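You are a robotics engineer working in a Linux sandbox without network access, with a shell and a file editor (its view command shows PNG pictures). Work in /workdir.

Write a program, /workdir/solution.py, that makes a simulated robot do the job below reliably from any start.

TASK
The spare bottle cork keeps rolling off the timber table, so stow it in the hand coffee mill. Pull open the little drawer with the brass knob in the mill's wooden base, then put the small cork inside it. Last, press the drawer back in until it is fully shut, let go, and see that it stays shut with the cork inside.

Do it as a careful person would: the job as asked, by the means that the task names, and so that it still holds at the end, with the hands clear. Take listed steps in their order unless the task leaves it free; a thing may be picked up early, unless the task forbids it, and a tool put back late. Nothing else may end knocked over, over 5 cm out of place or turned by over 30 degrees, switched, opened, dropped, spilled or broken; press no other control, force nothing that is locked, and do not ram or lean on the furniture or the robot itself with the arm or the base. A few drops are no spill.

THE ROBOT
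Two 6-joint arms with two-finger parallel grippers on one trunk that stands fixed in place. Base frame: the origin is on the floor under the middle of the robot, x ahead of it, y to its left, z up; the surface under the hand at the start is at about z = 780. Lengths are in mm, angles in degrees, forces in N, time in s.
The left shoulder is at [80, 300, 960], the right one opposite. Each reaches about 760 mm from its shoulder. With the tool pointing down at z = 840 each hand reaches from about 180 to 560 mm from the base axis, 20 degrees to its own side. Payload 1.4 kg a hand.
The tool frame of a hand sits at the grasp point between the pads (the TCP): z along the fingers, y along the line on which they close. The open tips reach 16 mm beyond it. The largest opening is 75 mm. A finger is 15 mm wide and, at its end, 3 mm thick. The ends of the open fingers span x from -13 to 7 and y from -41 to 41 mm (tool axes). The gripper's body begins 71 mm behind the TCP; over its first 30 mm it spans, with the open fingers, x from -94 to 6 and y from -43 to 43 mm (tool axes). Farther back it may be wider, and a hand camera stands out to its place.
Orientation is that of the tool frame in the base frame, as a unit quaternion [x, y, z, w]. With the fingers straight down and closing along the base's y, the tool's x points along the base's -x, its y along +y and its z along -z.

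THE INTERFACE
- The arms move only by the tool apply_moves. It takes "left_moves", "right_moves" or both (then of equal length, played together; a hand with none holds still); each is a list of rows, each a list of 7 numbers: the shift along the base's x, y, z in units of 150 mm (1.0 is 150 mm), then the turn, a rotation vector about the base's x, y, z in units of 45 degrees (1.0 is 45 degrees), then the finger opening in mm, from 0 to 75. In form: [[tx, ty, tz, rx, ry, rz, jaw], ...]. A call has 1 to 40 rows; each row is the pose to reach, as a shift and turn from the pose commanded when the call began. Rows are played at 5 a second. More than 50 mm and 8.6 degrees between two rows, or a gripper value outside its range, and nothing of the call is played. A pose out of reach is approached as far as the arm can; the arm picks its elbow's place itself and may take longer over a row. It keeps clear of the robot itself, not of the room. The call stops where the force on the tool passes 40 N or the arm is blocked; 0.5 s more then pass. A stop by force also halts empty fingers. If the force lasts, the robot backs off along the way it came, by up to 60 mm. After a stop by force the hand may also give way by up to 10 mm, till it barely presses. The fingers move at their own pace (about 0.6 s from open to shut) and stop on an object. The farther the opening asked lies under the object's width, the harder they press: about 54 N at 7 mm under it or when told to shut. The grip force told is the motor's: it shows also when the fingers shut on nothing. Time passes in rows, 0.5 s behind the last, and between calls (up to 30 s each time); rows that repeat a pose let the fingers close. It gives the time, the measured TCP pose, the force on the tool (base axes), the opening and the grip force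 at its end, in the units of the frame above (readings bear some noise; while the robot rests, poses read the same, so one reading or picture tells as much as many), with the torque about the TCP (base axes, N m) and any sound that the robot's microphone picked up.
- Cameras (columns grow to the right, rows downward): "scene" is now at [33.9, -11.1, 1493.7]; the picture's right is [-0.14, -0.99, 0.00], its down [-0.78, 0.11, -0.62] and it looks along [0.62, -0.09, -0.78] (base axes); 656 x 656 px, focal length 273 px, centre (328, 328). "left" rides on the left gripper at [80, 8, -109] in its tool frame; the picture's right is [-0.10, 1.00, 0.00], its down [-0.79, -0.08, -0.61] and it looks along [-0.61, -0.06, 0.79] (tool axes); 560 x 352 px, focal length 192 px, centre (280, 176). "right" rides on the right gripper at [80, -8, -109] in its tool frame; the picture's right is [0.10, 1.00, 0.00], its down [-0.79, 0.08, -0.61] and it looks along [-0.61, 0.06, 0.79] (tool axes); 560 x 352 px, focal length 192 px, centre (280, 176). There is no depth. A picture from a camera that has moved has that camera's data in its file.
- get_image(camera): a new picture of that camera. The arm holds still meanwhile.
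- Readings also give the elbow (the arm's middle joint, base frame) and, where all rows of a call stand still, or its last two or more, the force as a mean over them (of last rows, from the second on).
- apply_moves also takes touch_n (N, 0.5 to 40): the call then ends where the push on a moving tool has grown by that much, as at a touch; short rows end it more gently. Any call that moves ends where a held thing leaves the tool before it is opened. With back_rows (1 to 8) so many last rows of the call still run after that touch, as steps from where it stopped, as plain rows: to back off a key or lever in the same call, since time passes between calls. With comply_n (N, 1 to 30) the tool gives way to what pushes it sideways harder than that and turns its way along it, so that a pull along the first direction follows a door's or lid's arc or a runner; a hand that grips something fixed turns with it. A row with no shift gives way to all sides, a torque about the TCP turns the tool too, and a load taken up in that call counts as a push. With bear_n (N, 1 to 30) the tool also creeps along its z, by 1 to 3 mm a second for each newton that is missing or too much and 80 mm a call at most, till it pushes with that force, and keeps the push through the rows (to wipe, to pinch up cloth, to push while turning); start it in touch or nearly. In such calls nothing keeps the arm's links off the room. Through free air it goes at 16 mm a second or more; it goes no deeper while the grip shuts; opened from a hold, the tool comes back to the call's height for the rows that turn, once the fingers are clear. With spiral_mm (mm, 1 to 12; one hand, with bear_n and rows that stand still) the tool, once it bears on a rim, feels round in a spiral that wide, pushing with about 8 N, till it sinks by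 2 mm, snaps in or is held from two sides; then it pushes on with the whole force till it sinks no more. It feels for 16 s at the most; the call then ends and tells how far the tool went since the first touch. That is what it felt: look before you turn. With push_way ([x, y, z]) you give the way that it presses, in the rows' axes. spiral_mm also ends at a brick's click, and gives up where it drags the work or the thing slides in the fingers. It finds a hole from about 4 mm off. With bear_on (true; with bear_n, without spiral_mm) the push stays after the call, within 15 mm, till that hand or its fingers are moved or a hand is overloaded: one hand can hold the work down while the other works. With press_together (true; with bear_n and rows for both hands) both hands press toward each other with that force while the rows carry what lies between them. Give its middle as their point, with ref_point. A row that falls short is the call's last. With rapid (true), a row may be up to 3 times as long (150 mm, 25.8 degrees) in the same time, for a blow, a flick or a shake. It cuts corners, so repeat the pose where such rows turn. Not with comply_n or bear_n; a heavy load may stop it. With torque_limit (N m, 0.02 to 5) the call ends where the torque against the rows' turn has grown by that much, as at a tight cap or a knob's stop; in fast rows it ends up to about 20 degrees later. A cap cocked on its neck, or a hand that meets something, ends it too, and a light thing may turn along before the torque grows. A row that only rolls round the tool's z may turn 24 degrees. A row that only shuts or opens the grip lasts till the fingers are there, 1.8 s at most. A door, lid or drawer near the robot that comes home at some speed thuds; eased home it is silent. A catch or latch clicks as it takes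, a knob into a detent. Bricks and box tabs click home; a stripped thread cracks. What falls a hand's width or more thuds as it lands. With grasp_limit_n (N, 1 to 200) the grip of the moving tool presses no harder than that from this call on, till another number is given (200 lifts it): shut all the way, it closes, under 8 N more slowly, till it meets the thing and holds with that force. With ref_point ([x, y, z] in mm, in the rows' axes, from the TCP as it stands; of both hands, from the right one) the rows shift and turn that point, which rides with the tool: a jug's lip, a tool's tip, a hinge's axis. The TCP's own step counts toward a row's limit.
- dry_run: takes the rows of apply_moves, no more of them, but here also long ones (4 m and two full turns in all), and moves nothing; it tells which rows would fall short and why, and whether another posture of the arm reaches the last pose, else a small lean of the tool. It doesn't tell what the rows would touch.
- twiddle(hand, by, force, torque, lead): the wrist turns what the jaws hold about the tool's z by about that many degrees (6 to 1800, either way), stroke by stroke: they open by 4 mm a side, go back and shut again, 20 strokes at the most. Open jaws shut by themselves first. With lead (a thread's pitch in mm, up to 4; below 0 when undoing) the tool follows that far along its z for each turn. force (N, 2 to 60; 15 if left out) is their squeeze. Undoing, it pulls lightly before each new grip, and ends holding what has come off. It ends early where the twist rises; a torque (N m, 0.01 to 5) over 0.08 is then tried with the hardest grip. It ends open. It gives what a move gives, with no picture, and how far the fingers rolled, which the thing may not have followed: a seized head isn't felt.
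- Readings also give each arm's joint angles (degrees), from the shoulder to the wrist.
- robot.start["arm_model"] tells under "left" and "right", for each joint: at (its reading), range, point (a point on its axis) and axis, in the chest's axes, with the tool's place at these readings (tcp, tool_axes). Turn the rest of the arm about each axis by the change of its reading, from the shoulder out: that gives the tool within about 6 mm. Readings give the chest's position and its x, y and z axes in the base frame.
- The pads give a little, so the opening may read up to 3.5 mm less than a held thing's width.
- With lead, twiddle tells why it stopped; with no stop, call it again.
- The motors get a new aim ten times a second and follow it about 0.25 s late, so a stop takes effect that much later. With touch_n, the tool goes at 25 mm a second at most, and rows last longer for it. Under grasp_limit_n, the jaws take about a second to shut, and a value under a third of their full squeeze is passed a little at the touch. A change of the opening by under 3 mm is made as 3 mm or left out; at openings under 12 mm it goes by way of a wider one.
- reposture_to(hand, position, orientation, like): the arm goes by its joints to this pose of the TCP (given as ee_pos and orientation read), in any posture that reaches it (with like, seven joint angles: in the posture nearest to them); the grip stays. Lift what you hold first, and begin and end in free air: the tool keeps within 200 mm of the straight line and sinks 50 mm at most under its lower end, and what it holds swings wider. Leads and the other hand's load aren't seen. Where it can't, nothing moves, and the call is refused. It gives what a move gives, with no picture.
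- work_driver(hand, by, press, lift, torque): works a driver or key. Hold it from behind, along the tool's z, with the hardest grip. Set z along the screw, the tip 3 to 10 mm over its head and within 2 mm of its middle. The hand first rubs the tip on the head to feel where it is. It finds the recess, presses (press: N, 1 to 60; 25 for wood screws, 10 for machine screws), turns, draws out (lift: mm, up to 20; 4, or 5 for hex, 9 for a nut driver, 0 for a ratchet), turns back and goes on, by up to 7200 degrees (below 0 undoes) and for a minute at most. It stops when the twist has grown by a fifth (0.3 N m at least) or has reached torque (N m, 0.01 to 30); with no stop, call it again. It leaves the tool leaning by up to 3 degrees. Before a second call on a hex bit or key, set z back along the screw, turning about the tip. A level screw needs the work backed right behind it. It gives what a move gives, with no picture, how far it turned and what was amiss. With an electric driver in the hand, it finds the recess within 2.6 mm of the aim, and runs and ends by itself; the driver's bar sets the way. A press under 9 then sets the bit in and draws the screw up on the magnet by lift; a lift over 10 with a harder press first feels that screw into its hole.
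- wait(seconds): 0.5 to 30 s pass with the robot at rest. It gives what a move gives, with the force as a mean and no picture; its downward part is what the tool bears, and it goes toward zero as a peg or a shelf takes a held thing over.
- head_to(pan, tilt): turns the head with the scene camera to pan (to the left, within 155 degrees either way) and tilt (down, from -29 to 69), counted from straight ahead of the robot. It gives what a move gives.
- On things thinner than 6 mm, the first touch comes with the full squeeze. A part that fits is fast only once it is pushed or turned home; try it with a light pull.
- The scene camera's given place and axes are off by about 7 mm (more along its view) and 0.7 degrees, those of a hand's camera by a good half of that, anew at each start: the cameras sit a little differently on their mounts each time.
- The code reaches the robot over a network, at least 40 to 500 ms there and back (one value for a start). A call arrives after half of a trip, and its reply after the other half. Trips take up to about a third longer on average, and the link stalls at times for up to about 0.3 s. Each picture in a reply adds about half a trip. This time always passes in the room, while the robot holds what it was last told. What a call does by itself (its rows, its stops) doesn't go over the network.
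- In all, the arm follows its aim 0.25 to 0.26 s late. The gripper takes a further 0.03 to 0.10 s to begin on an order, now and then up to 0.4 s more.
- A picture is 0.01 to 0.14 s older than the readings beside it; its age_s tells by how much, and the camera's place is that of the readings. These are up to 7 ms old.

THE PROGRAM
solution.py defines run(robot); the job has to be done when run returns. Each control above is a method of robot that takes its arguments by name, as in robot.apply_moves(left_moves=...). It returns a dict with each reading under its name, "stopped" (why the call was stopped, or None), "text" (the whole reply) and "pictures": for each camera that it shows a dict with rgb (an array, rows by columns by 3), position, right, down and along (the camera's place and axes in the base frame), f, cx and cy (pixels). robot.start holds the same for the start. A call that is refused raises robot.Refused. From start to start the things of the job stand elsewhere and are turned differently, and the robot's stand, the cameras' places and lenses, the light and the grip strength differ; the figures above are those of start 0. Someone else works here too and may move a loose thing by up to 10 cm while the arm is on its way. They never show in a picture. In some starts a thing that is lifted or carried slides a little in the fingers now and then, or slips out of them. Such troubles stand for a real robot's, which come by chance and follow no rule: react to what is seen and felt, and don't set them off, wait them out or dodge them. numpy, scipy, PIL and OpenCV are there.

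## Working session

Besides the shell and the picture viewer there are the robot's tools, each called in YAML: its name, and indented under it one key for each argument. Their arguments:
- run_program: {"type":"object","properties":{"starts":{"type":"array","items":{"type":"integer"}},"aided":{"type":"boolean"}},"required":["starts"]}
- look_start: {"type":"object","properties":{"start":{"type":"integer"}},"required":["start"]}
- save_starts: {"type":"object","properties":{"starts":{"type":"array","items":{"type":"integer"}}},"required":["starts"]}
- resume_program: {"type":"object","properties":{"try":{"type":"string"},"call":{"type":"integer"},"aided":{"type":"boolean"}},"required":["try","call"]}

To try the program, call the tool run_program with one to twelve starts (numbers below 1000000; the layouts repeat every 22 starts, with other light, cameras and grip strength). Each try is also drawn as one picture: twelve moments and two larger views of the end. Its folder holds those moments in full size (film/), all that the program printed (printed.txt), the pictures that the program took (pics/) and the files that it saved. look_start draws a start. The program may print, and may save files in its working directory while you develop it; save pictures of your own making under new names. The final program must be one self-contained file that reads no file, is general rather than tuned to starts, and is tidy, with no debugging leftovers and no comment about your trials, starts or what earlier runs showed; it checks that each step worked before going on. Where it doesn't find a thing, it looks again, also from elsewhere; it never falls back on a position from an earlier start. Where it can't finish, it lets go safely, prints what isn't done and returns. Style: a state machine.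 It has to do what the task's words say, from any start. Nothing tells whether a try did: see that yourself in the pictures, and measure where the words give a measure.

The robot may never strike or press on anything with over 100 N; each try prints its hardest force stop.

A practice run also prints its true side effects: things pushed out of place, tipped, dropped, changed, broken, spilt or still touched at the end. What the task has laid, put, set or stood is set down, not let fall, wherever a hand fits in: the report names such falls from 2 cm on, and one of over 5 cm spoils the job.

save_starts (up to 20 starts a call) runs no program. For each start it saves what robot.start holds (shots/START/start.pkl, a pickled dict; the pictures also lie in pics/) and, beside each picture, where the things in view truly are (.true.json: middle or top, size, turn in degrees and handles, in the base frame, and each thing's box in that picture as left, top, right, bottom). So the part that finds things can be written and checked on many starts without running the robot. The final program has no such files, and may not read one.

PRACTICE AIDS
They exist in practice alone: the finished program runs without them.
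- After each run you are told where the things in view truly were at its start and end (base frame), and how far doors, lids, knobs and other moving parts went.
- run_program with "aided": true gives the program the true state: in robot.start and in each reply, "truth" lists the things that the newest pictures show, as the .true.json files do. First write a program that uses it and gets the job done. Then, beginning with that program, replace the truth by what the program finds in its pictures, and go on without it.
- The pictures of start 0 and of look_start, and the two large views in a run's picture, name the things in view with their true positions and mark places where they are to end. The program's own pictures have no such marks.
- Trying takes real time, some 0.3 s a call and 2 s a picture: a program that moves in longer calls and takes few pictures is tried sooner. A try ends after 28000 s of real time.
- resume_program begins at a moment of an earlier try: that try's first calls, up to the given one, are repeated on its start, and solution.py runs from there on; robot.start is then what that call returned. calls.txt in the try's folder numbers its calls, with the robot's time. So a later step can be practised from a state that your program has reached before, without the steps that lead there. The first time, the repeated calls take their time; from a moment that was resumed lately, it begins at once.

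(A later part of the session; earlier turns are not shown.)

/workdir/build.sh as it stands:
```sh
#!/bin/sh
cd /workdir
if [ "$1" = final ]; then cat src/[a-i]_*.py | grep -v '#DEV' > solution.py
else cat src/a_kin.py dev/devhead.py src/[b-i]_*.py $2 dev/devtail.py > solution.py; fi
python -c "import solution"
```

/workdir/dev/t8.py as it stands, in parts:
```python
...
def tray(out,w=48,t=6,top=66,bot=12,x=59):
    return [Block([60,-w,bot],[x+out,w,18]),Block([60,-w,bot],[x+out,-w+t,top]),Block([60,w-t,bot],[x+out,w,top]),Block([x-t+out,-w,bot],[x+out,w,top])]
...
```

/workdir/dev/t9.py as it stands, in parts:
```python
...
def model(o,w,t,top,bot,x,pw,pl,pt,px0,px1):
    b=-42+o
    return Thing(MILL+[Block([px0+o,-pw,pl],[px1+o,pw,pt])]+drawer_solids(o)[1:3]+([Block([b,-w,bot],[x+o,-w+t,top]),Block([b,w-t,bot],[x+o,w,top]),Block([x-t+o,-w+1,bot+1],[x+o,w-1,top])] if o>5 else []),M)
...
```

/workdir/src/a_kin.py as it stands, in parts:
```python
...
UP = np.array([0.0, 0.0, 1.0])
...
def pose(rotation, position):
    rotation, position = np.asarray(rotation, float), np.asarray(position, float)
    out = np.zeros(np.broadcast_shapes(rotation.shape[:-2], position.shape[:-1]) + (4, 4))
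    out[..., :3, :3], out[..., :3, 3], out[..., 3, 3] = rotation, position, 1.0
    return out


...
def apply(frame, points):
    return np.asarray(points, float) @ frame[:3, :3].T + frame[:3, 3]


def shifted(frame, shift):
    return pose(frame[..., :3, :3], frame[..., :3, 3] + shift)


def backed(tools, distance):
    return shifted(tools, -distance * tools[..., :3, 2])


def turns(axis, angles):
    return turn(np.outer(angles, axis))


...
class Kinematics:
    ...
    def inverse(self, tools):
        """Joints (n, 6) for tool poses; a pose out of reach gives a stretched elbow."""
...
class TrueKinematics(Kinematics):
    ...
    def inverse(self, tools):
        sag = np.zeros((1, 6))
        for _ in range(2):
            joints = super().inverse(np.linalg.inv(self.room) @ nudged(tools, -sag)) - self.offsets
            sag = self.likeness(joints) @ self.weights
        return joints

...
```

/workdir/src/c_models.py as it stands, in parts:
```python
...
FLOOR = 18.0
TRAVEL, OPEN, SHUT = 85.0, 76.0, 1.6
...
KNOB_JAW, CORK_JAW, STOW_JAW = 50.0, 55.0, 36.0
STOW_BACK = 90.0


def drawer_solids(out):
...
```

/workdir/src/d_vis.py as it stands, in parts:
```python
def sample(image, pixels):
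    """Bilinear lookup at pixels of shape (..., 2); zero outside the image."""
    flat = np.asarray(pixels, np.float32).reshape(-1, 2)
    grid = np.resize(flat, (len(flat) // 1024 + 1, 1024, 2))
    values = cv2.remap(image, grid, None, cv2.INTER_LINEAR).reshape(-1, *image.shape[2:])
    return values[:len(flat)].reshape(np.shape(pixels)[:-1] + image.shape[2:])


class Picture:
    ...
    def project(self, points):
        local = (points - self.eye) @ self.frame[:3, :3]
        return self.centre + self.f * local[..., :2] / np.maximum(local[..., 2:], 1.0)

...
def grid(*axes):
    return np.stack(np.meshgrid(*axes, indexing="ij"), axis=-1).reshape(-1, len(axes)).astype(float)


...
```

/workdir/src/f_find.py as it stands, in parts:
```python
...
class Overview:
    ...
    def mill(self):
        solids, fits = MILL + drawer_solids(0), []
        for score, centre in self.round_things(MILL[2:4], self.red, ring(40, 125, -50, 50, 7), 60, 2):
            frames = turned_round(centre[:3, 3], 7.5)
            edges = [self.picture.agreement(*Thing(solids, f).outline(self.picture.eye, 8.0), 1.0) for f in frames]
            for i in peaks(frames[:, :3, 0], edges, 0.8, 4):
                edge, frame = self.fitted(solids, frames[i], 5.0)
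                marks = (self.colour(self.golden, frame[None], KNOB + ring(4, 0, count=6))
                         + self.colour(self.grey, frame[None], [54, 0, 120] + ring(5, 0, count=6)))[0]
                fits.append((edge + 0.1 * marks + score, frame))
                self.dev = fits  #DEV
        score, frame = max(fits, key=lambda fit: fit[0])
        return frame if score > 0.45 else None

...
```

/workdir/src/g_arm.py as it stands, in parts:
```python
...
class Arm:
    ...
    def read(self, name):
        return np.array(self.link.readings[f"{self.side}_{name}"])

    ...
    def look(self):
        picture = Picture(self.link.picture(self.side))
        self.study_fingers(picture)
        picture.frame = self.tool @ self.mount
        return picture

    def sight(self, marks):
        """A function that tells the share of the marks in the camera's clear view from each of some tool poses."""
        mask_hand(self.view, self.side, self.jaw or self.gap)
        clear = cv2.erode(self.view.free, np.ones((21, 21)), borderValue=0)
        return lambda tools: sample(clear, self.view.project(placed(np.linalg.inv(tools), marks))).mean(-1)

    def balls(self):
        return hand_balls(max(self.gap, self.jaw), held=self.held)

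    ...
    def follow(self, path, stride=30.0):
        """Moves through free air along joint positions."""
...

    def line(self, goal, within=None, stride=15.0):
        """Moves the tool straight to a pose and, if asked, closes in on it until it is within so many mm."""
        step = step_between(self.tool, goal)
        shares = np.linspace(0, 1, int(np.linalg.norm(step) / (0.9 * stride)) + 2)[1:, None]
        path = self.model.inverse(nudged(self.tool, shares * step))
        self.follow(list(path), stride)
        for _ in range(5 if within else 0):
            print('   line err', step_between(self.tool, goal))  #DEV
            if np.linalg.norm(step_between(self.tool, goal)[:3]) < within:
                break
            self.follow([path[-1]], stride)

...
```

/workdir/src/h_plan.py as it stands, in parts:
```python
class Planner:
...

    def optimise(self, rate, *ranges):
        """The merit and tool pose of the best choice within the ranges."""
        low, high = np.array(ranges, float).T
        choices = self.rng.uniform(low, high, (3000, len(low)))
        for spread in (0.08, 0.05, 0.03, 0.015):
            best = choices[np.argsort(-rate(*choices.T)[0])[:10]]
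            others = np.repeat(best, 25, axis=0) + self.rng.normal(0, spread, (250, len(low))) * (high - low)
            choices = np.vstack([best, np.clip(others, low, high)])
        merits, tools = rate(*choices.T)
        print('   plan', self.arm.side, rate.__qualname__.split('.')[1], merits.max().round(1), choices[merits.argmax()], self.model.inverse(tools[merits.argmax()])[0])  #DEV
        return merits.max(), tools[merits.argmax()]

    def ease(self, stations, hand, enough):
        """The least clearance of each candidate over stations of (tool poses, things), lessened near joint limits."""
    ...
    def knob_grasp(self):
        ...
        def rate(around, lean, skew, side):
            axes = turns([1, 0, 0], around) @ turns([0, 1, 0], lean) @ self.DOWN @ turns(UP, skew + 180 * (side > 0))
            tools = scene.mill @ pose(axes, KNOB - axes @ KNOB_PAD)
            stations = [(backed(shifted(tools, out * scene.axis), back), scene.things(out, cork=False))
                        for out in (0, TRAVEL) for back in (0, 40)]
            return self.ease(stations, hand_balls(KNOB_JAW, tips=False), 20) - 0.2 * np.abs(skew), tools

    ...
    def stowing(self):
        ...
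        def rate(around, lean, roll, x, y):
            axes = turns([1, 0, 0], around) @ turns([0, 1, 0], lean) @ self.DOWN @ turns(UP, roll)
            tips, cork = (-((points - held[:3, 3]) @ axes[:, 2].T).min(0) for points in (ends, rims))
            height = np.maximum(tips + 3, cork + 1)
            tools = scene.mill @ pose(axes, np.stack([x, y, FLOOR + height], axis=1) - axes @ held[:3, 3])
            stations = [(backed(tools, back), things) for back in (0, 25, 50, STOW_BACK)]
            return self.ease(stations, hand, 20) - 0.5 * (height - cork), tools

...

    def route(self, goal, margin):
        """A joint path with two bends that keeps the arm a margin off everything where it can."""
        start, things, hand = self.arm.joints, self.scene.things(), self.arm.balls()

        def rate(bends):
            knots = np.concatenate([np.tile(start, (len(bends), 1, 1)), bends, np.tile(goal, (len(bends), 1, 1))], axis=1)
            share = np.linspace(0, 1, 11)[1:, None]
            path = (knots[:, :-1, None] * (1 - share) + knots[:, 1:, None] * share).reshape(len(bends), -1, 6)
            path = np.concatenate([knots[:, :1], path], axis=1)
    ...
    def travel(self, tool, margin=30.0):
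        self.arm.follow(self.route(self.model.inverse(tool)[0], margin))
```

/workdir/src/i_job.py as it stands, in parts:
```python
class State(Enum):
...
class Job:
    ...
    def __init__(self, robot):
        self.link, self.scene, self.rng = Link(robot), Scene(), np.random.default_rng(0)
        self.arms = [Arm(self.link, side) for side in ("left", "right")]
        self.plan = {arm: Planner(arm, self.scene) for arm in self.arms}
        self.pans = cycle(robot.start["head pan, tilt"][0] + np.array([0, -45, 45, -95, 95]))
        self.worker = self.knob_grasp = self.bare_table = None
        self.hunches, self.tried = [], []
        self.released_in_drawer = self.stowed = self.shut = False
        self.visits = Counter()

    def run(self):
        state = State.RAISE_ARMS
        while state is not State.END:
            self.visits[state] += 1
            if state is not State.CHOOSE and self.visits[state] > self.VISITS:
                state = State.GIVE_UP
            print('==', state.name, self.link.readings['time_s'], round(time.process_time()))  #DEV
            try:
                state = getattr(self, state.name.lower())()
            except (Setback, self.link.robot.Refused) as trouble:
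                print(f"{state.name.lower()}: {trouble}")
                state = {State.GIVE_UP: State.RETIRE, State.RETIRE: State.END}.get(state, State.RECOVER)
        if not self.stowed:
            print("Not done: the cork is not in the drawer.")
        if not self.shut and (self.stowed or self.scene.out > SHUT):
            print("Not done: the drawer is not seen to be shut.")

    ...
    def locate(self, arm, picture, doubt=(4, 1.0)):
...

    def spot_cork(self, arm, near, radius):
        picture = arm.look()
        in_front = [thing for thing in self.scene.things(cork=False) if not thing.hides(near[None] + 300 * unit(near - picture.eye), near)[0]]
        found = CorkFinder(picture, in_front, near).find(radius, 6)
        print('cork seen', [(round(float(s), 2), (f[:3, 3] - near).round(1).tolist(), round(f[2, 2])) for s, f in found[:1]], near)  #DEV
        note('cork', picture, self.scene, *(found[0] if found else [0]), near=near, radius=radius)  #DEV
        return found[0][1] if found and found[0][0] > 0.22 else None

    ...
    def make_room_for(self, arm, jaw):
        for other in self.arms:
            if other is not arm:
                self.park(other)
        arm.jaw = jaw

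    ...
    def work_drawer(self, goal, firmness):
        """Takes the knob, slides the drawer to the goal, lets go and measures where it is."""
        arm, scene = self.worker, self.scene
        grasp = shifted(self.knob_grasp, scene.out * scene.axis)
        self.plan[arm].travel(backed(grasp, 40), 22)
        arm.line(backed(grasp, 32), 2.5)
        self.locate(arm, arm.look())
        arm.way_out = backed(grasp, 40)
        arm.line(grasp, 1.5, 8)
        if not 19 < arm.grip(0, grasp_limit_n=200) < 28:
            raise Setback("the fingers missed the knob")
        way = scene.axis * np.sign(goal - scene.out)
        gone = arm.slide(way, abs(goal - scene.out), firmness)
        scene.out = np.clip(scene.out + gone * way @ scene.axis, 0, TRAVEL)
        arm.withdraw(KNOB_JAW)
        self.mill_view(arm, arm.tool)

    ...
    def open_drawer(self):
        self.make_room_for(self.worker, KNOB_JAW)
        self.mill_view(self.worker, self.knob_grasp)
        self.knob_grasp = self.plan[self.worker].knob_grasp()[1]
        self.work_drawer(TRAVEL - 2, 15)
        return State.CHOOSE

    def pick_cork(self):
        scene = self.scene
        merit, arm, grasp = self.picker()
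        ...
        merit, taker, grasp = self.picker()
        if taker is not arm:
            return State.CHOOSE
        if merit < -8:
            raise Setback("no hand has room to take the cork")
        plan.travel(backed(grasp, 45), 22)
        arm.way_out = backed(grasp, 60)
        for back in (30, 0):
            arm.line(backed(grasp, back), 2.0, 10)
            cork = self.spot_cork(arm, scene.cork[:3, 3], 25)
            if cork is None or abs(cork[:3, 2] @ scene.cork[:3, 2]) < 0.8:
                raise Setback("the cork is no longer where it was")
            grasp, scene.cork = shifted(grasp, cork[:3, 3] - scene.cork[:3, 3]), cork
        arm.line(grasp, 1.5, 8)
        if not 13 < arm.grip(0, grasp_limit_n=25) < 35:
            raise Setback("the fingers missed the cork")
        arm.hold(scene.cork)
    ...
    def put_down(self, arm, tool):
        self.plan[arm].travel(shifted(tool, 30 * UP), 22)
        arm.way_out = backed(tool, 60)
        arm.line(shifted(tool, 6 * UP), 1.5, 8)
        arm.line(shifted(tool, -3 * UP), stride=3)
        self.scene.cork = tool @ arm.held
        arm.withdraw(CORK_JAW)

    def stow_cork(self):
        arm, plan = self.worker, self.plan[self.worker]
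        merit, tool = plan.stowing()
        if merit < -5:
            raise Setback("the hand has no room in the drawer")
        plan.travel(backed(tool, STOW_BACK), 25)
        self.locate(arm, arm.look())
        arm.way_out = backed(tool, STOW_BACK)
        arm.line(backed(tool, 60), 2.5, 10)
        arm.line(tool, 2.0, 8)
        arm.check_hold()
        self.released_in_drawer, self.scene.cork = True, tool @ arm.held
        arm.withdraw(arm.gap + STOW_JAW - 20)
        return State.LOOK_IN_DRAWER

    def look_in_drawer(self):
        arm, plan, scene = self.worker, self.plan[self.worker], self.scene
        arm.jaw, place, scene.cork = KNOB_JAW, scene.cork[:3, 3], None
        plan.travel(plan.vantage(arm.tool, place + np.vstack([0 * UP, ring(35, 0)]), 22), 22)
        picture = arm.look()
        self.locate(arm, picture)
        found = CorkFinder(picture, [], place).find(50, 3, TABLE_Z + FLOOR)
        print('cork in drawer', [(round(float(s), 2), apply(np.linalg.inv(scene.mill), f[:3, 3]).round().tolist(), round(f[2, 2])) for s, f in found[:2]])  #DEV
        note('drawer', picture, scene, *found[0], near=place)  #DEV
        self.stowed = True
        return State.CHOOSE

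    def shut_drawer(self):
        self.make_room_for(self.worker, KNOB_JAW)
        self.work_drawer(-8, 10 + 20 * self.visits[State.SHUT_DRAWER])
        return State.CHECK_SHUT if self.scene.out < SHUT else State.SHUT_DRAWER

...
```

```bash
cd /workdir && python - <<'E'
import re
def sub(path, a, b):
    s=open(path).read()
    assert s.count(a)==1,(path,a,s.count(a))
    open(path,'w').write(s.replace(a,b))
sub('src/f_find.py','return frame if score > 0.45 else None','return frame if score > 0.75 else None')
# line
sub('src/g_arm.py','''    def line(self, goal, within=None, stride=15.0):
        """Moves the tool straight to a pose and, if asked, closes in on it until it is within so many mm."""''','''    def line(self, goal, stride=12.0, exact=False):
        """Moves the tool straight to a pose and, if asked, closes in on it to within 3 mm."""''')
sub('src/g_arm.py','''        for _ in range(5 if within else 0):''','''        for _ in range(5 if exact else 0):''')
sub('src/g_arm.py','''[:3]) < within:''','''[:3]) < 3:''')
s=open('src/i_job.py').read()
s=s.replace('arm.line(backed(grasp, 32), 2.5)','arm.line(backed(grasp, 32))')
s=s.replace('arm.line(grasp, 1.5, 8)','arm.line(grasp, 8, exact=True)')
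s=s.replace('arm.line(backed(grasp, back), 2.0, 10)','arm.line(backed(grasp, back))')
s=s.replace('arm.line(shifted(tool, 6 * UP), 1.5, 8)','arm.line(shifted(tool, 6 * UP), 8, exact=True)')
s=s.replace('arm.line(shifted(tool, -3 * UP), stride=3)','arm.line(shifted(tool, -3 * UP), 3)')
s=s.replace('arm.line(backed(tool, 60), 2.5, 10)','arm.line(backed(tool, 60), exact=True)')
s=s.replace('arm.line(tool, 2.0, 8)','arm.line(tool, 8, exact=True)')
a=s.index('    def look_in_drawer'); b=s.index('    def shut_drawer')
s=s[:a]+'''    def look_in_drawer(self):
        change = novelty(self.tray_plan(), self.empty_tray)
        print('tray change', change)  #DEV
        self.stowed, self.may_be_stowed = change > 0.04, False
        if self.stowed:
            self.scene.cork = None
        return State.CHOOSE

'''+s[b:]
s=s.replace('released_in_drawer','may_be_stowed')
s=s.replace('''        self.work_drawer(TRAVEL - 2, 15)
''','''        self.work_drawer(TRAVEL - 2, 15)
        if self.scene.out > OPEN:
            self.over_tray = self.worker.model.inverse(self.plan[self.worker].tray_vantage())[0]
            self.empty_tray = self.tray_plan()
''')
s=s.replace('''    def spot_cork(self''','''    def tray_plan(self):
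        """The tones inside the open drawer as a plan, always seen from the same posture."""
        arm = self.worker
        self.make_room_for(arm, KNOB_JAW)
        arm.follow(self.plan[arm].route(self.over_tray, 25))
        picture = arm.look()
        self.locate(arm, picture, (6, 1.6))
        return sample(picture.tones, picture.project(apply(self.scene.mill, TRAY)))

    def spot_cork(self''')
s=s.replace("self.worker = self.knob_grasp = self.bare_table = None","self.worker = self.knob_grasp = self.bare_table = self.over_tray = self.empty_tray = None")
s=s.replace('''        self.may_be_stowed, self.scene.cork = True, tool @ arm.held
''','')
s=s.replace('''        plan.travel(backed(tool, STOW_BACK), 25)
''','''        self.may_be_stowed = True
        plan.travel(backed(tool, STOW_BACK), 25)
''')
s=s.replace("if state is not State.CHOOSE and self.visits[state] > self.VISITS:","if state not in (State.CHOOSE, State.RECOVER) and self.visits[state] > self.VISITS:")
open('src/i_job.py','w').write(s)
sub('src/c_models.py','STOW_BACK = 90.0\n','STOW_BACK = 90.0\nTRAY = np.dstack(np.meshgrid(np.arange(62, 132, 1.5), np.arange(-40, 41, 1.5), FLOOR + 15))\n')
open('src/e_hand.py','a').write('''

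def novelty(plan, earlier):
    """How much the most changed patch of a cork's size differs between two plans of the tray."""
    plan = plan - np.median(plan - earlier, axis=(0, 1))
    near = np.ones((5, 5))
    change = np.maximum(np.maximum(plan - cv2.dilate(earlier, near), cv2.erode(earlier, near) - plan), 0)
    return cv2.blur(np.linalg.norm(change, axis=-1), (11, 11), borderType=cv2.BORDER_CONSTANT).max()
''')
sub('src/h_plan.py','''    def route(self''','''    def tray_vantage(self):
        """A pose that has the camera look steeply into the open drawer."""
        scene, things, hand = self.scene, self.scene.things(), self.arm.balls()
        shows_tray, shows_mill = (self.arm.sight(apply(scene.mill, grid(xs, [-50, 0, 50], [60])))
                                  for xs in ([60, 100, 150], [0, 180]))

        def rate(x, y, height, around, lean, roll):
            axes = self.tilted(around, lean, roll)
            eyes = [100, 0, 0] + np.stack([x, y, np.ones_like(x)], axis=1) * height[:, None]
            tools = scene.mill @ pose(axes, eyes - axes @ self.arm.mount[:3, 3])
            view = 60 * shows_tray(tools) + 10 * shows_mill(tools) - 25 * np.hypot(x, y) - 0.03 * height
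            return self.ease([(tools, things)], hand, 30) + view, tools

        return self.optimise(rate, (0, 0.5), (-0.4, 0.4), (170, 380), (-70, 70), (-40, 50), (-180, 180))[1]

    def route(self''')
sub('src/h_plan.py','''    def optimise(self''','''    def tilted(self, around, lean, roll):
        """Tool axes that point down but for a roll, a lean about y and a swing around x."""
        return turns([1, 0, 0], around) @ turns([0, 1, 0], lean) @ self.DOWN @ turns(UP, roll)

    def optimise(self''')
sub('src/h_plan.py','axes = turns([1, 0, 0], around) @ turns([0, 1, 0], lean) @ self.DOWN @ turns(UP, skew + 180 * (side > 0))','axes = self.tilted(around, lean, skew + 180 * (side > 0))')
sub('src/h_plan.py','axes = turns([1, 0, 0], around) @ turns([0, 1, 0], lean) @ self.DOWN @ turns(UP, roll)\n            tips','axes = self.tilted(around, lean, roll)\n            tips')
E
cat > dev/ed.py <<'E'
def sub(path, a, b):
    s=open(path).read()
    assert s.count(a)==1,(path,a,s.count(a))
    open(path,'w').write(s.replace(a,b))
def between(path, a, b, new):
    s=open(path).read(); i=s.index(a); j=s.index(b,i) if b else len(s)
    open(path,'w').write(s[:i]+new+s[j:])
E
cat > dev/brief.sh <<'E'
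#!/bin/sh
# short account of runs
for d in runs/$1*; do echo "#### $d"; grep -v -E '^   |mount|^fix|^clutter|^mill |CHOOSE' $d/printed.txt | sed -E 's/np.float(32|64)//g; s/([0-9]\.[0-9]{3})[0-9]+/\1/g; s/^== ([A-Z_]+) .*/\1/' | cut -c1-${2:-70} | tr '\n' '|' ; echo; done
E
chmod +x dev/brief.sh; ./build.sh
```

```text
(no output)
```

run_program:
  starts: [0,2,3,4,6,10]

```text
start 0: the program crashed; ended at 127 s after 52 calls; force stops 0; side effects: none; picture: runs/010_start0/film.png
truly, at the start (base frame, mm): coffee mill drawer middle [630.0, 120.0, 818.0], slid to 0.0 (shut 0.0, open 85.0); cork middle [471.0, 43.0, 795.0], turned -64.0 degrees; enamel mug middle [451.0, -226.0, 820.0], turned -104.0 degrees; juice jug middle [390.0, 128.0, 865.0], turned 90.0 degrees; enamel mug middle [336.0, -83.0, 820.0], turned -126.0 degrees; orange half middle [633.0, -158.0, 804.0], turned 0.0 degrees; coffee mill grind screw middle [630.0, 97.0, 896.0], turned to -0.0 degrees (shut 0.0, open 120.0); enamel plate middle [655.0, -120.0, 789.0], turned 0.0 degrees; orange half middle [633.0, -82.0, 804.0], turned 0.0 degrees; coffee mill crank middle [709.0, 150.0, 957.0], turned to -0.0 degrees (shut 0.0, open 360.0); orange half middle [699.0, -120.0, 804.0], turned 0.0 degrees
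truly, at the end (base frame, mm): coffee mill drawer middle [630.0, 35.0, 818.0], slid to 85.0 (shut 0.0, open 85.0); cork middle [629.0, 60.0, 807.0], turned -89.0 degrees; coffee mill grind screw middle [630.0, 97.0, 896.0], turned to -0.0 degrees (shut 0.0, open 120.0); orange half middle [633.0, -82.0, 804.0], turned 0.0 degrees; coffee mill crank middle [709.0, 150.0, 957.0], turned to -0.0 degrees (shut 0.0, open 360.0); enamel plate middle [655.0, -120.0, 789.0], turned 0.0 degrees; juice jug middle [390.0, 128.0, 865.0], turned 90.0 degrees; orange half middle [699.0, -120.0, 804.0], turned 0.0 degrees; orange half middle [633.0, -158.0, 804.0], turned 0.0 degrees; enamel mug middle [336.0, -83.0, 820.0], turned -126.0 degrees; enamel mug middle [451.0, -226.0, 820.0], turned -104.0 degrees; citrus press ram middle [920.0, 120.0, 1006.0], slid to -0.0 (shut 0.0, open 60.0); enamel mug middle [965.0, -136.0, 820.0], turned -20.0 degrees
truly, parts that move: coffee mill drawer slides from 0 (shut) to 85 (open) mm: 0 at the start, 0 to 85 on the way, 85 at the end; coffee mill grind screw turns from 0 (shut) to 120 (open) degrees: -0 at the start, -0 to -0 on the way, -0 at the end; coffee mill crank turns from 0 (shut) to 360 (open) degrees: -0 at the start, -0 to -0 on the way, -0 at the end; citrus press ram slides from 0 (shut) to 60 (open) mm: -0 at the start, -0 to -0 on the way, -0 at the end
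44.4  41.9  74.9  19.  124.1 -63.5]
   route room 10.0 10.0 55.0
   plan left vantage -8.8 [-6.1 23.4 71.6  1.8 -2.9  0.9] [ 44.1  44.8  69.5  22.4 126.3 -61.5]
   route room 55.0 53.0 53.0
   plan left vantage -11.4 [-45.7  29.   92.5  -2.   -9.2  -1.3] [ 48.1  29.8  91.5   8.1 128.9 -61.8]
   route room 53.0 53.0 60.0
open_drawer: the left hand's camera does not make out the mill
== RECOVER 79.1 14
== CHOOSE 79.1 14
== PICK_CORK 79.1 14
   plan left cork_grasp 22.0 [24.4 79.8] [31.1 55.5 61.9 56.3 98.  54.3]
   plan left vantage -1.7 [ 21.2 -10.6   2.5  -0.5  -1.8  -2.5] [32.3 56.3 42.8 72.6 98.3 53. ]
   route room 59.0 42.0 44.0
cork seen [(0.45, [2.0, -0.5, -3.6], 1)] [461.6  45.2 795. ]
   plan left cork_grasp 22.1 [23.6 79.4] [31.2 56.  61.7 55.7 98.2 53.5]
   route room 45.0 27.0 27.0
cork seen [(0.55, [1.2, 2.1, -4.0], 1)] [463.6  44.6 791.4]
cork seen [(0.28, [-3.0, -0.6, 3.6], 1)] [464.8  46.8 787.5]
   line err [-1.8  1.   2.1  0.4  0.5  0.1]
== CHOOSE 102.9 19
== STOW_CORK 102.9 19
   plan left stowing -1.1 [ 47.9   4.9 -66.9  92.2  22. ] [ 29.2  66.4  47.7  23.1 115.3  -3.3]
   route room 24.0 8.0 8.0
fix 0.55 [-0.4  2.7 -1.6 -0.2 -0.2  0. ]
   line err [ 1.8 -0.   0.5 -0.   0.1 -0.1]
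   line err [-0.4 -0.2  0.2  0.1  0.1 -0.1]
== LOOK_IN_DRAWER 126.8 21
Traceback (most recent call last):
  File "solution.py", line 1552, in run
    try: _run(robot)
         ~~~~^^^^^^^
  File "solution.py", line 1548, in run
    Job(robot).run()
    ~~~~~~~~~~~~~~^^
  File "solution.py", line 1205, in run
    state = getattr(self, state.name.lower())()
  File "solution.py", line 1501, in look_in_drawer
    change = novelty(self.tray_plan(), self.empty_tray)
                     ~~~~~~~~~~~~~~^^
  File "solution.py", line 1307, in tray_plan
    arm.follow(self.plan[arm].route(self.over_tray, 25))
               ~~~~~~~~~~~~~~~~~~~~^^^^^^^^^^^^^^^^^^^^
  File "solution.py", line 1143, in route
    best = np.linspace(start, goal, 4)[1:3]
           ~~~~~~~~~~~^^^^^^^^^^^^^^^^
TypeError: unsupported operand type(s) for -: 'NoneType' and 'float'

start 2: the program ran to its end; ended at 208 s after 93 calls; force stops 0; side effects: none; picture: runs/010_start2/film.png
truly, at the start (base frame, mm): coffee mill drawer middle [580.0, 220.0, 818.0], slid to 0.0 (shut 0.0, open 85.0); cork middle [439.0, 74.0, 795.0], turned -66.0 degrees; juice jug middle [340.0, 228.0, 865.0], turned 90.0 degrees; enamel mug middle [476.0, -287.0, 820.0], turned -104.0 degrees; enamel mug middle [361.0, -144.0, 820.0], turned -126.0 degrees; coffee mill grind screw middle [580.0, 197.0, 896.0], turned to -0.0 degrees (shut 0.0, open 120.0); coffee mill crank middle [659.0, 250.0, 957.0], turned to -0.0 degrees (shut 0.0, open 360.0); orange half middle [658.0, -219.0, 804.0], turned 0.0 degrees; orange half middle [658.0, -143.0, 804.0], turned 0.0 degrees; enamel plate middle [680.0, -181.0, 789.0], turned 0.0 degrees; orange half middle [724.0, -181.0, 804.0], turned 0.0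 degrees
truly, at the end (base frame, mm): coffee mill drawer middle [580.0, 220.0, 818.0], slid to 0.0 (shut 0.0, open 85.0); juice jug middle [340.0, 228.0, 865.0], turned 90.0 degrees; enamel mug middle [476.0, -287.0, 820.0], turned -104.0 degrees
truly, parts that move: coffee mill drawer slides from 0 (shut) to 85 (open) mm: 0 at the start, 0 to 84 on the way, 0 at the end; coffee mill grind screw turns from 0 (shut) to 120 (open) degrees: -0 at the start, -0 to -0 on the way, 0 at the end; coffee mill crank turns from 0 (shut) to 360 (open) degrees: -0 at the start, -0 to -0 on the way, -0 at the end; citrus press ram slides from 0 (shut) to 60 (open) mm: -0 at the start, -0 to -0 on the way, -0 at the end; citrus press lever turns from 0 (shut) to 100 (open) degrees: -0 at the start, -0 to -0 on the way, -0 at the end
.7]
   route room 61.0 32.0 32.0
cork seen [(0.58, [-0.2, 3.4, -1.0], 1)] [449.4  80.  794.3]
cork seen [(0.4, [-1.3, -1.3, 1.7], 1)] [449.2  83.5 793.4]
   line err [ 2.1 -0.5  1.7 -0.  -0.7  0.2]
== CHOOSE 121.6 24
== STOW_CORK 121.6 24
   plan left stowing 4.7 [  21.6   26.  -162.7   94.5    8.2] [ 20.4  59.2  52.4  58.3 120.   98. ]
   route room 35.0 10.0 10.0
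fix 0.63 [-1.2 -1.4  0.8 -0.5 -0.1 -0.2]
   line err [-0.5 -0.7  2.1 -0.1 -0.3  0. ]
   line err [ 1.5  2.8  1.4  0.2 -0.4 -0.1]
   line err [0.5 0.7 0.2 0.1 0.3 0.6]
== LOOK_IN_DRAWER 138.9 27
   route room 22.0 22.0 59.0
fix 0.56 [0.4 0.3 0.4 0.2 0.  0. ]
tray change 0.640004
== CHOOSE 147.2 28
== SHUT_DRAWER 147.2 28
   route room 59.0 22.0 22.0
fix 0.59 [-0.4  1.2 -0.2  0.6 -0.1 -0.8]
   line err [-1.2 -0.5  1.  -0.   0.1  0.2]
   slide 0.9 strain 9.5 [ 0.6  0.   0.5 -1.  -0.5 -0.9] [ 0.2 -2.2 -1.1] 24.8 
   slide 7.2 strain 14.4 [ 0.9  0.   0.8 -0.9 -0.6 -0.8] [ 3.9 -7.8 -1.5] 24.8 
   slide 18.1 strain 15.3 [ 0.8  0.   0.2 -0.4 -0.4 -0.2] [-7.2  1.   0.1] 25.0 
   slide 32.7 strain 13.1 [ 1.2  0.   1.1 -0.1 -0.4  0.1] [  8.5 -10.3  -1.7] 25.0 
   slide 46.8 strain 11.3 [ 1.2  0.   1.1 -0.1 -0.4  0.4] [ 7.  -9.4 -2.8] 25.0 
   slide 58.7 strain 11.3 [ 1.1  0.   1.1 -0.  -0.5  0.4] [ 6.  -9.2 -2.2] 25.0 
   slide 73.2 strain 9.3 [ 0.9  0.   0.9 -0.1 -0.6  0.5] [ 5. -6. -2.] 25.0 
   slide 83.2 strain 9.1 [ 0.9  0.   0.9 -0.5 -0.6  0. ] [ 4.7 -7.2 -0.8] 25.0 
   slide 82.7 strain 13.8 [ 0.8  0.   0.8 -1.1 -0.6 -0.5] [ 4.  -5.2 -1.4] 25.0 
   slide 82.5 strain 18.2 [ 0.8  0.   0.5 -1.3 -0.5 -0.6] [-0.9 -3.6 -0.9] 25.0 
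   slide 82.1 strain 22.8 [ 1.   0.   0.6 -1.3 -0.5 -0.6] [ 1.5 -7.5 -0.3] 25.0 
   slide 81.6 strain 27.5 [ 1.3  0.   0.8 -1.3 -0.5 -0.6] [  4.2 -10.7  -2.1] 25.0 
   slide 81.1 strain 32.2 [ 1.1  0.   0.4 -1.4 -0.5 -0.6] [-8.6 -0.8 -0.6] 25.0 
   slide 81.1 strain 36.5 [ 1.1  0.   0.1 -1.7 -0.4 -0.6] [-8.  -2.7 -0.3] 25.0 
   slide 80.5 strain 41.3 [ 1.2  0.   0.1 -1.7 -0.4 -0.6] [-7.8 -4.   0.2] 25.0 
   plan left vantage -2.9 [-43.7  12.6  72.2  -2.   -9.    2.9] [ 37.4  30.7  91.8  32.  137.1 -46.5]
   route room 21.0 21.0 60.0
drawer out 0.0 0.5792076235826359
fix 0.63 [ 2.   3.  -0.6 -0.2  0.8 -0.1]
== CHECK_SHUT 189.3 33
   plan left vantage -4.8 [-75.4 -16.1  45.5   6.5   4.    3.4] [ 38.9  44.7  78.8  50.  136.2 -41.7]
   route room 60.0 53.0 53.0
drawer out -0.25 0.677109442896399
fix 0.6 [-0.3  1.9  0.5  0.2 -0.5  0.2]
== RETIRE 196.8 36
   route room 53.0 53.0 65.0

start 3: the program ran to its end; ended at 320 s after 123 calls; force stops 0; side effects: none; picture: runs/010_start3/film.png
truly, at the start (base frame, mm): coffee mill drawer middle [630.0, 220.0, 818.0], slid to 0.0 (shut 0.0, open 85.0); cork middle [587.0, -15.0, 795.0], turned 154.0 degrees; coffee mill drawer top [630.0, 242.0, 798.0], turned 0.0 degrees; juice jug middle [390.0, 228.0, 865.0], turned 90.0 degrees; enamel mug middle [526.0, -161.0, 820.0], turned -104.0 degrees; enamel mug middle [411.0, -18.0, 820.0], turned -126.0 degrees; coffee mill grind screw middle [630.0, 197.0, 896.0], turned to -0.0 degrees (shut 0.0, open 120.0); coffee mill crank middle [709.0, 250.0, 957.0], turned to -0.0 degrees (shut 0.0, open 360.0); orange half middle [708.0, -93.0, 804.0], turned 0.0 degrees; enamel plate middle [730.0, -55.0, 789.0], turned 0.0 degrees; orange half middle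 [708.0, -17.0, 804.0], turned 0.0 degrees
truly, at the end (base frame, mm): coffee mill drawer middle [630.0, 220.0, 818.0], slid to 0.0 (shut 0.0, open 85.0); juice jug middle [390.0, 228.0, 865.0], turned 90.0 degrees
truly, parts that move: coffee mill drawer slides from 0 (shut) to 85 (open) mm: 0 at the start, 0 to 85 on the way, 0 at the end; coffee mill grind screw turns from 0 (shut) to 120 (open) degrees: -0 at the start, -0 to 0.1 on the way, 0.1 at the end; coffee mill crank turns from 0 (shut) to 360 (open) degrees: -0 at the start, -0 to -0 on the way, -0 at the end; citrus press ram slides from 0 (shut) to 60 (open) mm: -0 at the start, -0 to -0 on the way, -0 at the end; citrus press lever turns from 0 (shut) to 100 (open) degrees: -0 at the start, -0 to -0 on the way, -0 at the end
 118.6 793.6]
cork seen [(0.49, [-0.6, -3.7, -0.2], 1)] [467.2 118.6 793.4]
   line err [ 1.6 -1.7  1.4 -0.5 -0.1 -0.3]
== CHOOSE 231.6 48
== STOW_CORK 231.6 48
   plan left stowing 2.3 [ 30.2   4.3 -68.3  93.7  -2.6] [ 20.1  65.4  42.8  44.8 107.3  -7.3]
   route room 29.0 22.0 23.0
fix 0.54 [-4.4  2.3 -0.1 -1.5 -1.3 -1.3]
   line err [ 0.6  3.   0.9 -0.   0.2  0.2]
   line err [-1.5 -0.5  1.  -0.   0.1  0. ]
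   line err [ 0.4  0.4 -0.7 -0.3  0.1 -0.4]
== LOOK_IN_DRAWER 251.1 51
   route room 22.0 22.0 51.0
fix 0.51 [ 2.3  0.9 -1.5  0.5  0.6  0.6]
tray change 0.7223567
== CHOOSE 256.2 52
== SHUT_DRAWER 256.2 52
   route room 52.0 19.0 19.0
fix 0.53 [-0.5 -2.  -0.8  0.2 -0.4 -0.9]
   line err [ 0.5  1.  -1.5  0.1  0.3  0. ]
   slide -1.0 strain 11.1 [-0.2 -0.   0.6 -0.7 -0.3 -0.9] [ 6.6 -8.3 -2.4] 24.8 
   slide 0.0 strain 20.5 [ 0.1  0.   0.3 -0.8 -0.2 -1.2] [ 2.9 -7.3 -0.2] 24.8 
   slide 9.4 strain 22.7 [ 0.1  0.  -0.  -0.5  0.2 -0.4] [-2.6 -3.1 -0.2] 24.6 
   slide 24.0 strain 20.5 [ 0.2  0.   0.1 -0.1  0.3  0.1] [ 3.8 -9.2 -0.5] 24.6 
   slide 37.8 strain 19.0 [-0.  -0.   0.3 -0.1  0.3  0.4] [ 4.9 -9.9 -1.5] 24.6 
   slide 53.2 strain 16.0 [0.2 0.  0.1 0.1 0.2 0.4] [ 5.8 -8.   0. ] 24.6 
   slide 66.3 strain 15.1 [-0.  -0.  -0.2  0.1  0.2  0.5] [ 2.1 -6.4  0.3] 24.6 
   slide 78.6 strain 14.9 [ 0.2  0.  -0.3 -0.1  0.1  0.2] [ 5.2 -7.7 -2.4] 24.6 
   slide 84.2 strain 16.2 [ 0.   0.  -0.4 -0.2  0.2  0.1] [ 2.3 -7.  -0.1] 24.6 
   slide 83.9 strain 20.8 [-0.  -0.  -0.2 -0.6  0.1 -0.5] [ 3.6 -9.  -1.6] 24.6 
   slide 83.2 strain 25.7 [-0.2 -0.  -0.9 -1.   0.2 -0.9] [-4.4 -4.   0.2] 24.6 
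   slide 82.8 strain 30.3 [-0.2 -0.  -1.1 -1.1  0.2 -1.1] [-9.1 -1.1  0.3] 24.6 
   slide 82.5 strain 34.8 [ 0.2  0.  -0.5 -1.1  0.2 -1.1] [ 0.  -8.4 -0.7] 24.6 
   slide 82.2 strain 39.3 [ 0.3  0.  -0.7 -1.1  0.2 -1.1] [-3.4 -6.9 -0.4] 24.6 
   slide 81.6 strain 44.1 [ 0.3  0.  -0.9 -1.1  0.2 -0.9] [-2.2 -8.1  0. ] 24.6 
   slide 81.1 strain 48.8 [ 0.2  0.  -0.5 -1.3  0.3 -1.1] [  0.3 -10.8  -1. ] 24.8 
   plan left vantage -3.5 [-25.6  12.4  82.3   1.   -5.2   9. ] [ 35.5  41.4  77.   31.1 145.4 -54.1]
   route room 15.0 15.0 55.0
drawer out 0.25 0.602267786551674
fix 0.6 [ 0.1 -0.7 -0.6  0.1  0.7  0. ]
== CHECK_SHUT 301.9 57
   plan left vantage -5.3 [-62.6 -12.2 106.4   2.8  -3.2   9.6] [ 36.9  43.3  72.7  37.5 146.6 -51.7]
   route room 55.0 54.0 54.0
drawer out 0.0 0.606838420811785
fix 0.59 [1.3 2.2 0.2 0.4 0.6 0.8]
== RETIRE 309.6 59
   route room 54.0 49.0 66.0

start 4: the program ran to its end; ended at 186 s after 94 calls; force stops 0; side effects: none; picture: runs/010_start4/film.png
truly, at the start (base frame, mm): coffee mill drawer middle [630.0, 220.0, 818.0], slid to 0.0 (shut 0.0, open 85.0); cork middle [325.0, 114.0, 795.0], turned -75.0 degrees; coffee mill drawer top [630.0, 242.0, 798.0], turned 0.0 degrees; juice jug middle [390.0, 228.0, 865.0], turned 90.0 degrees; enamel mug middle [464.0, -126.0, 820.0], turned -104.0 degrees; coffee mill grind screw middle [630.0, 197.0, 896.0], turned to -0.0 degrees (shut 0.0, open 120.0); enamel mug middle [349.0, 17.0, 820.0], turned -126.0 degrees; orange half middle [646.0, -58.0, 804.0], turned 0.0 degrees; coffee mill crank middle [709.0, 250.0, 957.0], turned to -0.0 degrees (shut 0.0, open 360.0); enamel plate middle [668.0, -20.0, 789.0], turned 0.0 degrees; orange half middle [646.0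, 18.0, 804.0], turned 0.0 degrees; orange half middle [712.0, -20.0, 804.0], turned 0.0 degrees
truly, at the end (base frame, mm): coffee mill drawer middle [630.0, 220.0, 818.0], slid to 0.0 (shut 0.0, open 85.0); juice jug middle [390.0, 228.0, 865.0], turned 90.0 degrees
truly, parts that move: coffee mill drawer slides from 0 (shut) to 85 (open) mm: 0 at the start, 0 to 85 on the way, 0 at the end; coffee mill grind screw turns from 0 (shut) to 120 (open) degrees: -0 at the start, -0 to -0 on the way, 0 at the end; coffee mill crank turns from 0 (shut) to 360 (open) degrees: -0 at the start, -0 to -0 on the way, -0 at the end; citrus press ram slides from 0 (shut) to 60 (open) mm: -0 at the start, -0 to -0 on the way, -0 at the end; citrus press lever turns from 0 (shut) to 100 (open) degrees: -0 at the start, -0 to -0 on the way, -0 at the end
4.3  91.5 796.9]
   line err [ 0.9  2.  -1.9  0.5  0.1  0.1]
== CHOOSE 107.2 25
== STOW_CORK 107.2 25
   plan left stowing 1.4 [ 34.4   3.7 -76.4 100.1   7.9] [ 18.7  60.9  51.   34.3 102.8  -0.6]
   route room 22.0 21.0 24.0
fix 0.56 [ 1.1 -0.6 -1.5  0.5  0.2  1. ]
   line err [-0.6  0.9  2.  -0.4 -0.1  0. ]
   line err [-3.5  0.7 -0.4 -0.1  0.5  0.1]
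   line err [-0.9  0.2  3.3  0.2 -0.2  0.2]
   line err [ 0.6  1.   0.5 -0.1 -0.2 -0.1]
== LOOK_IN_DRAWER 125.2 27
   route room 18.0 18.0 53.0
fix 0.56 [ 0.5  2.2 -0.2 -0.3  0.5 -0. ]
tray change 0.9895246
== CHOOSE 130.2 29
== SHUT_DRAWER 130.2 29
   route room 52.0 14.0 14.0
fix 0.51 [ 0.9 -0.3  0.8  0.7 -0.7  0.1]
   line err [-0.2 -0.1 -1.3 -0.2  0.2 -0.1]
   slide -1.2 strain 11.3 [ 0.2 -0.   1.5 -1.1 -0.5 -0.8] [ 4.1 -6.6 -1.7] 24.6 
   slide -1.7 strain 22.0 [ 0.3 -0.   1.5 -1.5 -0.5 -1.1] [ 2.3 -4.7 -0.6] 24.6 
   slide 3.5 strain 27.8 [ 0.2 -0.   1.  -1.3 -0.1 -0.7] [-2.8 -3.4 -0.2] 25.0 
   slide 15.0 strain 28.2 [ 0.4 -0.   1.  -0.7  0.1  0. ] [ 0.8 -6.2 -0.3] 25.0 
   slide 31.9 strain 24.0 [ 0.2 -0.   1.4 -0.1  0.4  0.4] [ 3.4 -6.8  0.5] 25.0 
   slide 49.0 strain 19.7 [-0.3  0.   1.4  0.   0.4  0.5] [ 5.  -6.4  1. ] 25.0 
   slide 63.4 strain 17.6 [-0.7  0.   2.1 -0.4  0.4  0.3] [ 8.6 -8.4  0. ] 25.0 
   slide 74.7 strain 18.2 [-0.9  0.   1.9 -0.4  0.2  0.2] [ 4.2 -5.7 -0.6] 25.0 
   slide 82.5 strain 19.5 [-1.1  0.   1.8 -0.7  0.4  0. ] [ 4.9 -5.8 -0.4] 25.0 
   slide 82.2 strain 24.0 [-1.   0.   1.8 -1.   0.3 -0.4] [ 5.1 -6.4  0.4] 25.0 
   slide 81.6 strain 28.9 [-1.1  0.   1.6 -1.3  0.3 -0.5] [ 3.5 -7.5  0.5] 25.0 
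   slide 81.3 strain 33.4 [-1.   0.   1.5 -1.5  0.3 -0.6] [ 1.1 -7.6  1.1] 25.0 
   slide 81.0 strain 37.9 [-1.   0.   1.4 -1.7  0.2 -0.7] [-5.6 -5.1 -0.2] 25.0 
   slide 80.7 strain 42.4 [-0.8  0.   1.7 -1.7  0.2 -0.7] [ 1.7 -9.6 -0.7] 25.0 
   slide 80.5 strain 46.9 [-0.7  0.   1.5 -1.7  0.2 -0.7] [-0.4 -9.4  0.5] 25.0 
   slide 80.2 strain 51.4 [-0.6  0.   1.3 -1.7  0.2 -0.7] [  0.1 -10.6   2.4] 25.0 
   plan left vantage -4.5 [-49.3   1.8  80.5   7.2 -14.9  11.3] [ 35.   32.4  86.9  25.6 136.2 -57.7]
   route room 16.0 16.0 59.0
drawer out 0.0 0.5726901347752901
fix 0.65 [ 2.4  3.8 -0.4 -0.4  0.6 -0.4]
== CHECK_SHUT 169.2 34
   plan left vantage -5.9 [-57.1  -9.3 105.8   6.7  -6.9  15.1] [ 32.9  42.4  66.7  46.1 132.  -50.9]
   route room 59.0 52.0 52.0
drawer out 0.0 0.6247189812454341
fix 0.64 [ 0.4 -0.3  0.1 -0.4  0.3 -0.7]
== RETIRE 175.8 36
   route room 53.0 42.0 65.0

start 6: the program ran to its end; ended at 268 s after 139 calls; force stops 0; side effects: none; picture: runs/010_start6/film.png
truly, at the start (base frame, mm): coffee mill drawer middle [630.0, 220.0, 818.0], slid to 0.0 (shut 0.0, open 85.0); cork middle [604.0, -144.0, 795.0], turned 22.0 degrees; coffee mill drawer top [630.0, 242.0, 798.0], turned 0.0 degrees; enamel mug middle [526.0, -296.0, 820.0], turned -104.0 degrees; juice jug middle [390.0, 228.0, 865.0], turned 90.0 degrees; enamel mug middle [411.0, -153.0, 820.0], turned -126.0 degrees; coffee mill grind screw middle [630.0, 197.0, 896.0], turned to -0.0 degrees (shut 0.0, open 120.0); orange half middle [708.0, -228.0, 804.0], turned 0.0 degrees; orange half middle [708.0, -152.0, 804.0], turned 0.0 degrees; enamel plate middle [730.0, -190.0, 789.0], turned 0.0 degrees; coffee mill crank middle [709.0, 250.0, 957.0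], turned to -0.0 degrees (shut 0.0, open 360.0); orange half middle [774.0, -190.0, 804.0], turned 0.0 degrees
truly, at the end (base frame, mm): coffee mill drawer middle [630.0, 220.0, 818.0], slid to 0.0 (shut 0.0, open 85.0); juice jug middle [390.0, 228.0, 865.0], turned 90.0 degrees; enamel mug middle [526.0, -296.0, 820.0], turned -104.0 degrees
truly, parts that move: coffee mill drawer slides from 0 (shut) to 85 (open) mm: 0 at the start, 0 to 83.6 on the way, 0 at the end; coffee mill grind screw turns from 0 (shut) to 120 (open) degrees: -0 at the start, -0 to -0 on the way, -0 at the end; coffee mill crank turns from 0 (shut) to 360 (open) degrees: -0 at the start, -0 to -0 on the way, -0 at the end; citrus press ram slides from 0 (shut) to 60 (open) mm: -0 at the start, -0 to -0 on the way, -0 at the end
W_CORK 191.6 41
   plan left stowing 2.7 [ 45.6  -2.4 -71.3 102.2   9.8] [ 18.2  52.6  71.9  11.6 101.1  -4.2]
   route room 32.0 7.0 7.0
fix 0.61 [-0.8  0.1 -0.4 -0.4 -0.6 -1.1]
   line err [-2.3  0.7 -4.4  0.2  0.9 -0.2]
   line err [-1.   0.8 -1.7  0.   0.4  0.3]
   line err [ 0.2 -0.2  0.5 -0.1 -0.2  0.3]
== LOOK_IN_DRAWER 208.2 44
   route room 4.0 4.0 52.0
fix 0.57 [ 0.9  2.7  0.7 -0.1  0.   0.1]
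tray change 0.81341684
== CHOOSE 214.0 46
== SHUT_DRAWER 214.0 46
   route room 52.0 21.0 21.0
fix 0.57 [-0.5 -2.3 -0.9  0.7 -0.6  0.1]
   line err [-0.5 -0.3  4.5 -0.4  0.2 -0.2]
   line err [ 0.9 -1.4  5.3 -0.5 -0.7 -0.1]
   line err [ 2.   0.1  4.4 -0.3 -0.6  0. ]
   line err [-0.5 -0.5  0.6 -0.  -0.1  0.1]
   slide -0.6 strain 10.7 [ 0.4 -0.   0.4 -1.  -0.  -1.4] [ 9.8 -9.4  0.3] 24.8 
   slide 0.7 strain 19.9 [ 0.5 -0.  -0.2 -1.2  0.1 -1.6] [ 0.5 -2.7  0.2] 24.8 
   slide 7.5 strain 24.4 [ 0.6 -0.  -0.7 -1.   0.1 -1.1] [-5.1 -1.6 -1.2] 24.8 
   slide 20.5 strain 23.5 [ 0.6 -0.  -0.2 -0.6  0.3 -0.3] [ 4.8 -9.3 -0.2] 24.8 
   slide 34.3 strain 21.9 [ 0.7 -0.  -0.4 -0.4  0.3 -0.1] [ 3.1 -8.2  0.1] 24.8 
   slide 47.7 strain 20.8 [ 0.4 -0.  -0.5 -0.4  0.4 -0. ] [ 3.6 -7.6  1.1] 24.8 
   slide 59.4 strain 21.0 [ 0.2 -0.  -0.4 -0.4  0.4 -0.1] [ 8.6 -9.4 -0.8] 24.8 
   slide 73.3 strain 19.4 [-0.1  0.  -0.9 -0.3  0.3  0.1] [ 0.9 -5.7 -0.2] 24.8 
   slide 83.3 strain 20.8 [ 0.2 -0.  -0.6 -0.5  0.3 -0.1] [ 5.9 -8.7  0.6] 24.8 
   slide 83.0 strain 25.4 [ 0.2 -0.  -0.8 -0.9  0.4 -0.8] [ 4.5 -8.2  0. ] 24.8 
   slide 82.5 strain 30.1 [ 0.1 -0.  -0.9 -1.1  0.3 -1. ] [ 1.6 -7.3  0.2] 24.8 
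   slide 82.2 strain 34.6 [ 0.2 -0.  -1.1 -1.1  0.3 -1. ] [ 2.  -9.2 -1. ] 24.8 
   slide 82.0 strain 39.1 [ 0.1 -0.  -1.2 -1.2  0.3 -1.1] [ 0.2 -8.8 -0.8] 24.8 
   slide 81.5 strain 43.8 [ 0.2 -0.  -1.1 -1.3  0.3 -1.3] [  1.6 -11.2  -0.2] 24.8 
   slide 80.9 strain 48.6 [ 0.1 -0.  -1.3 -1.4  0.3 -1.4] [-2.4 -8.2 -0.8] 24.8 
   slide 80.5 strain 53.2 [ 0.3 -0.  -1.1 -1.5  0.3 -1.3] [ -2.1 -10.1  -0.4] 24.8 
   plan left vantage -2.8 [-22.   11.2  62.7   0.2  -1.1   9.1] [ 34.5  46.1  72.6  33.7 143.  -47.5]
   route room 21.0 21.0 52.0
drawer out 0.0 0.6532447626221279
fix 0.62 [-0.8 -0.4 -0.9 -0.4  0.3 -0.8]
== CHECK_SHUT 252.6 50
   plan left vantage -4.5 [-72.9  -7.8 109.4   4.9  -7.2   8.4] [ 37.3  40.7  82.7  25.2 151.2 -50.6]
   route room 53.0 53.0 56.0
drawer out 0.0 0.5806727053903727
fix 0.6 [ 0.3  0.3  1.2 -0.1  1.1  0.1]
== RETIRE 258.9 53
   route room 56.0 45.0 66.0

start 10: the program ran to its end; ended at 34 s after 24 calls; force stops 0; side effects: none; picture: runs/010_start10/film.png
truly, at the start (base frame, mm): coffee mill drawer middle [270.0, -680.0, 818.0], slid to 0.0 (shut 0.0, open 85.0); cork middle [72.0, -578.0, 795.0], turned -125.0 degrees; juice jug middle [278.0, -440.0, 865.0], turned 0.0 degrees; coffee mill grind screw middle [247.0, -680.0, 896.0], turned to -0.0 degrees (shut 0.0, open 120.0)
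truly, at the end (base frame, mm): coffee mill drawer middle [270.0, -680.0, 818.0], slid to 0.0 (shut 0.0, open 85.0); juice jug middle [278.0, -440.0, 865.0], turned 0.0 degrees; coffee mill grind screw middle [247.0, -680.0, 896.0], turned to -0.0 degrees (shut 0.0, open 120.0); coffee mill crank middle [300.0, -759.0, 957.0], turned to -0.0 degrees (shut 0.0, open 360.0)
truly, parts that move: coffee mill drawer slides from 0 (shut) to 85 (open) mm: 0 at the start, 0 to 0 on the way, 0 at the end; coffee mill grind screw turns from 0 (shut) to 120 (open) degrees: -0 at the start, -0 to -0 on the way, -0 at the end; coffee mill crank turns from 0 (shut) to 360 (open) degrees: -0 at the start, -0 to -0 on the way, -0 at the end
left mount 0.8136416859962912 [  80.1    7.3 -110.1]
right mount 0.7123227137594038 [  82.    -5.3 -111.7]
== RAISE_ARMS 0.0 1
raise_arms: the left arm was held back
== RECOVER 2.3 1
== CHOOSE 2.3 1
== RAISE_ARMS 2.3 1
raise_arms: the left arm was held back
== RECOVER 4.4 1
== CHOOSE 4.4 1
== RAISE_ARMS 4.4 1
raise_arms: the left arm was held back
== RECOVER 7.3 1
== CHOOSE 7.3 1
== RAISE_ARMS 7.3 1
raise_arms: the left arm was held back
== RECOVER 9.4 1
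== CHOOSE 9.4 1
== RAISE_ARMS 9.4 1
raise_arms: the right arm was held back
== RECOVER 17.9 1
== CHOOSE 17.9 1
== RAISE_ARMS 17.9 1
raise_arms: the right arm was held back
== RECOVER 21.3 1
== CHOOSE 21.3 1
== RAISE_ARMS 21.3 1
raise_arms: the right arm was held back
== RECOVER 24.7 1
== CHOOSE 24.7 1
== RAISE_ARMS 24.7 1
raise_arms: the right arm was held back
== RECOVER 28.0 1
== CHOOSE 28.0 1
== GIVE_UP 28.0 1
== RETIRE 28.0 1
   route room 65.0 65.0 65.0
   route room -14.0 -14.0 65.0
retire: the right arm was held back
Not done: the cork is not in the drawer.
```

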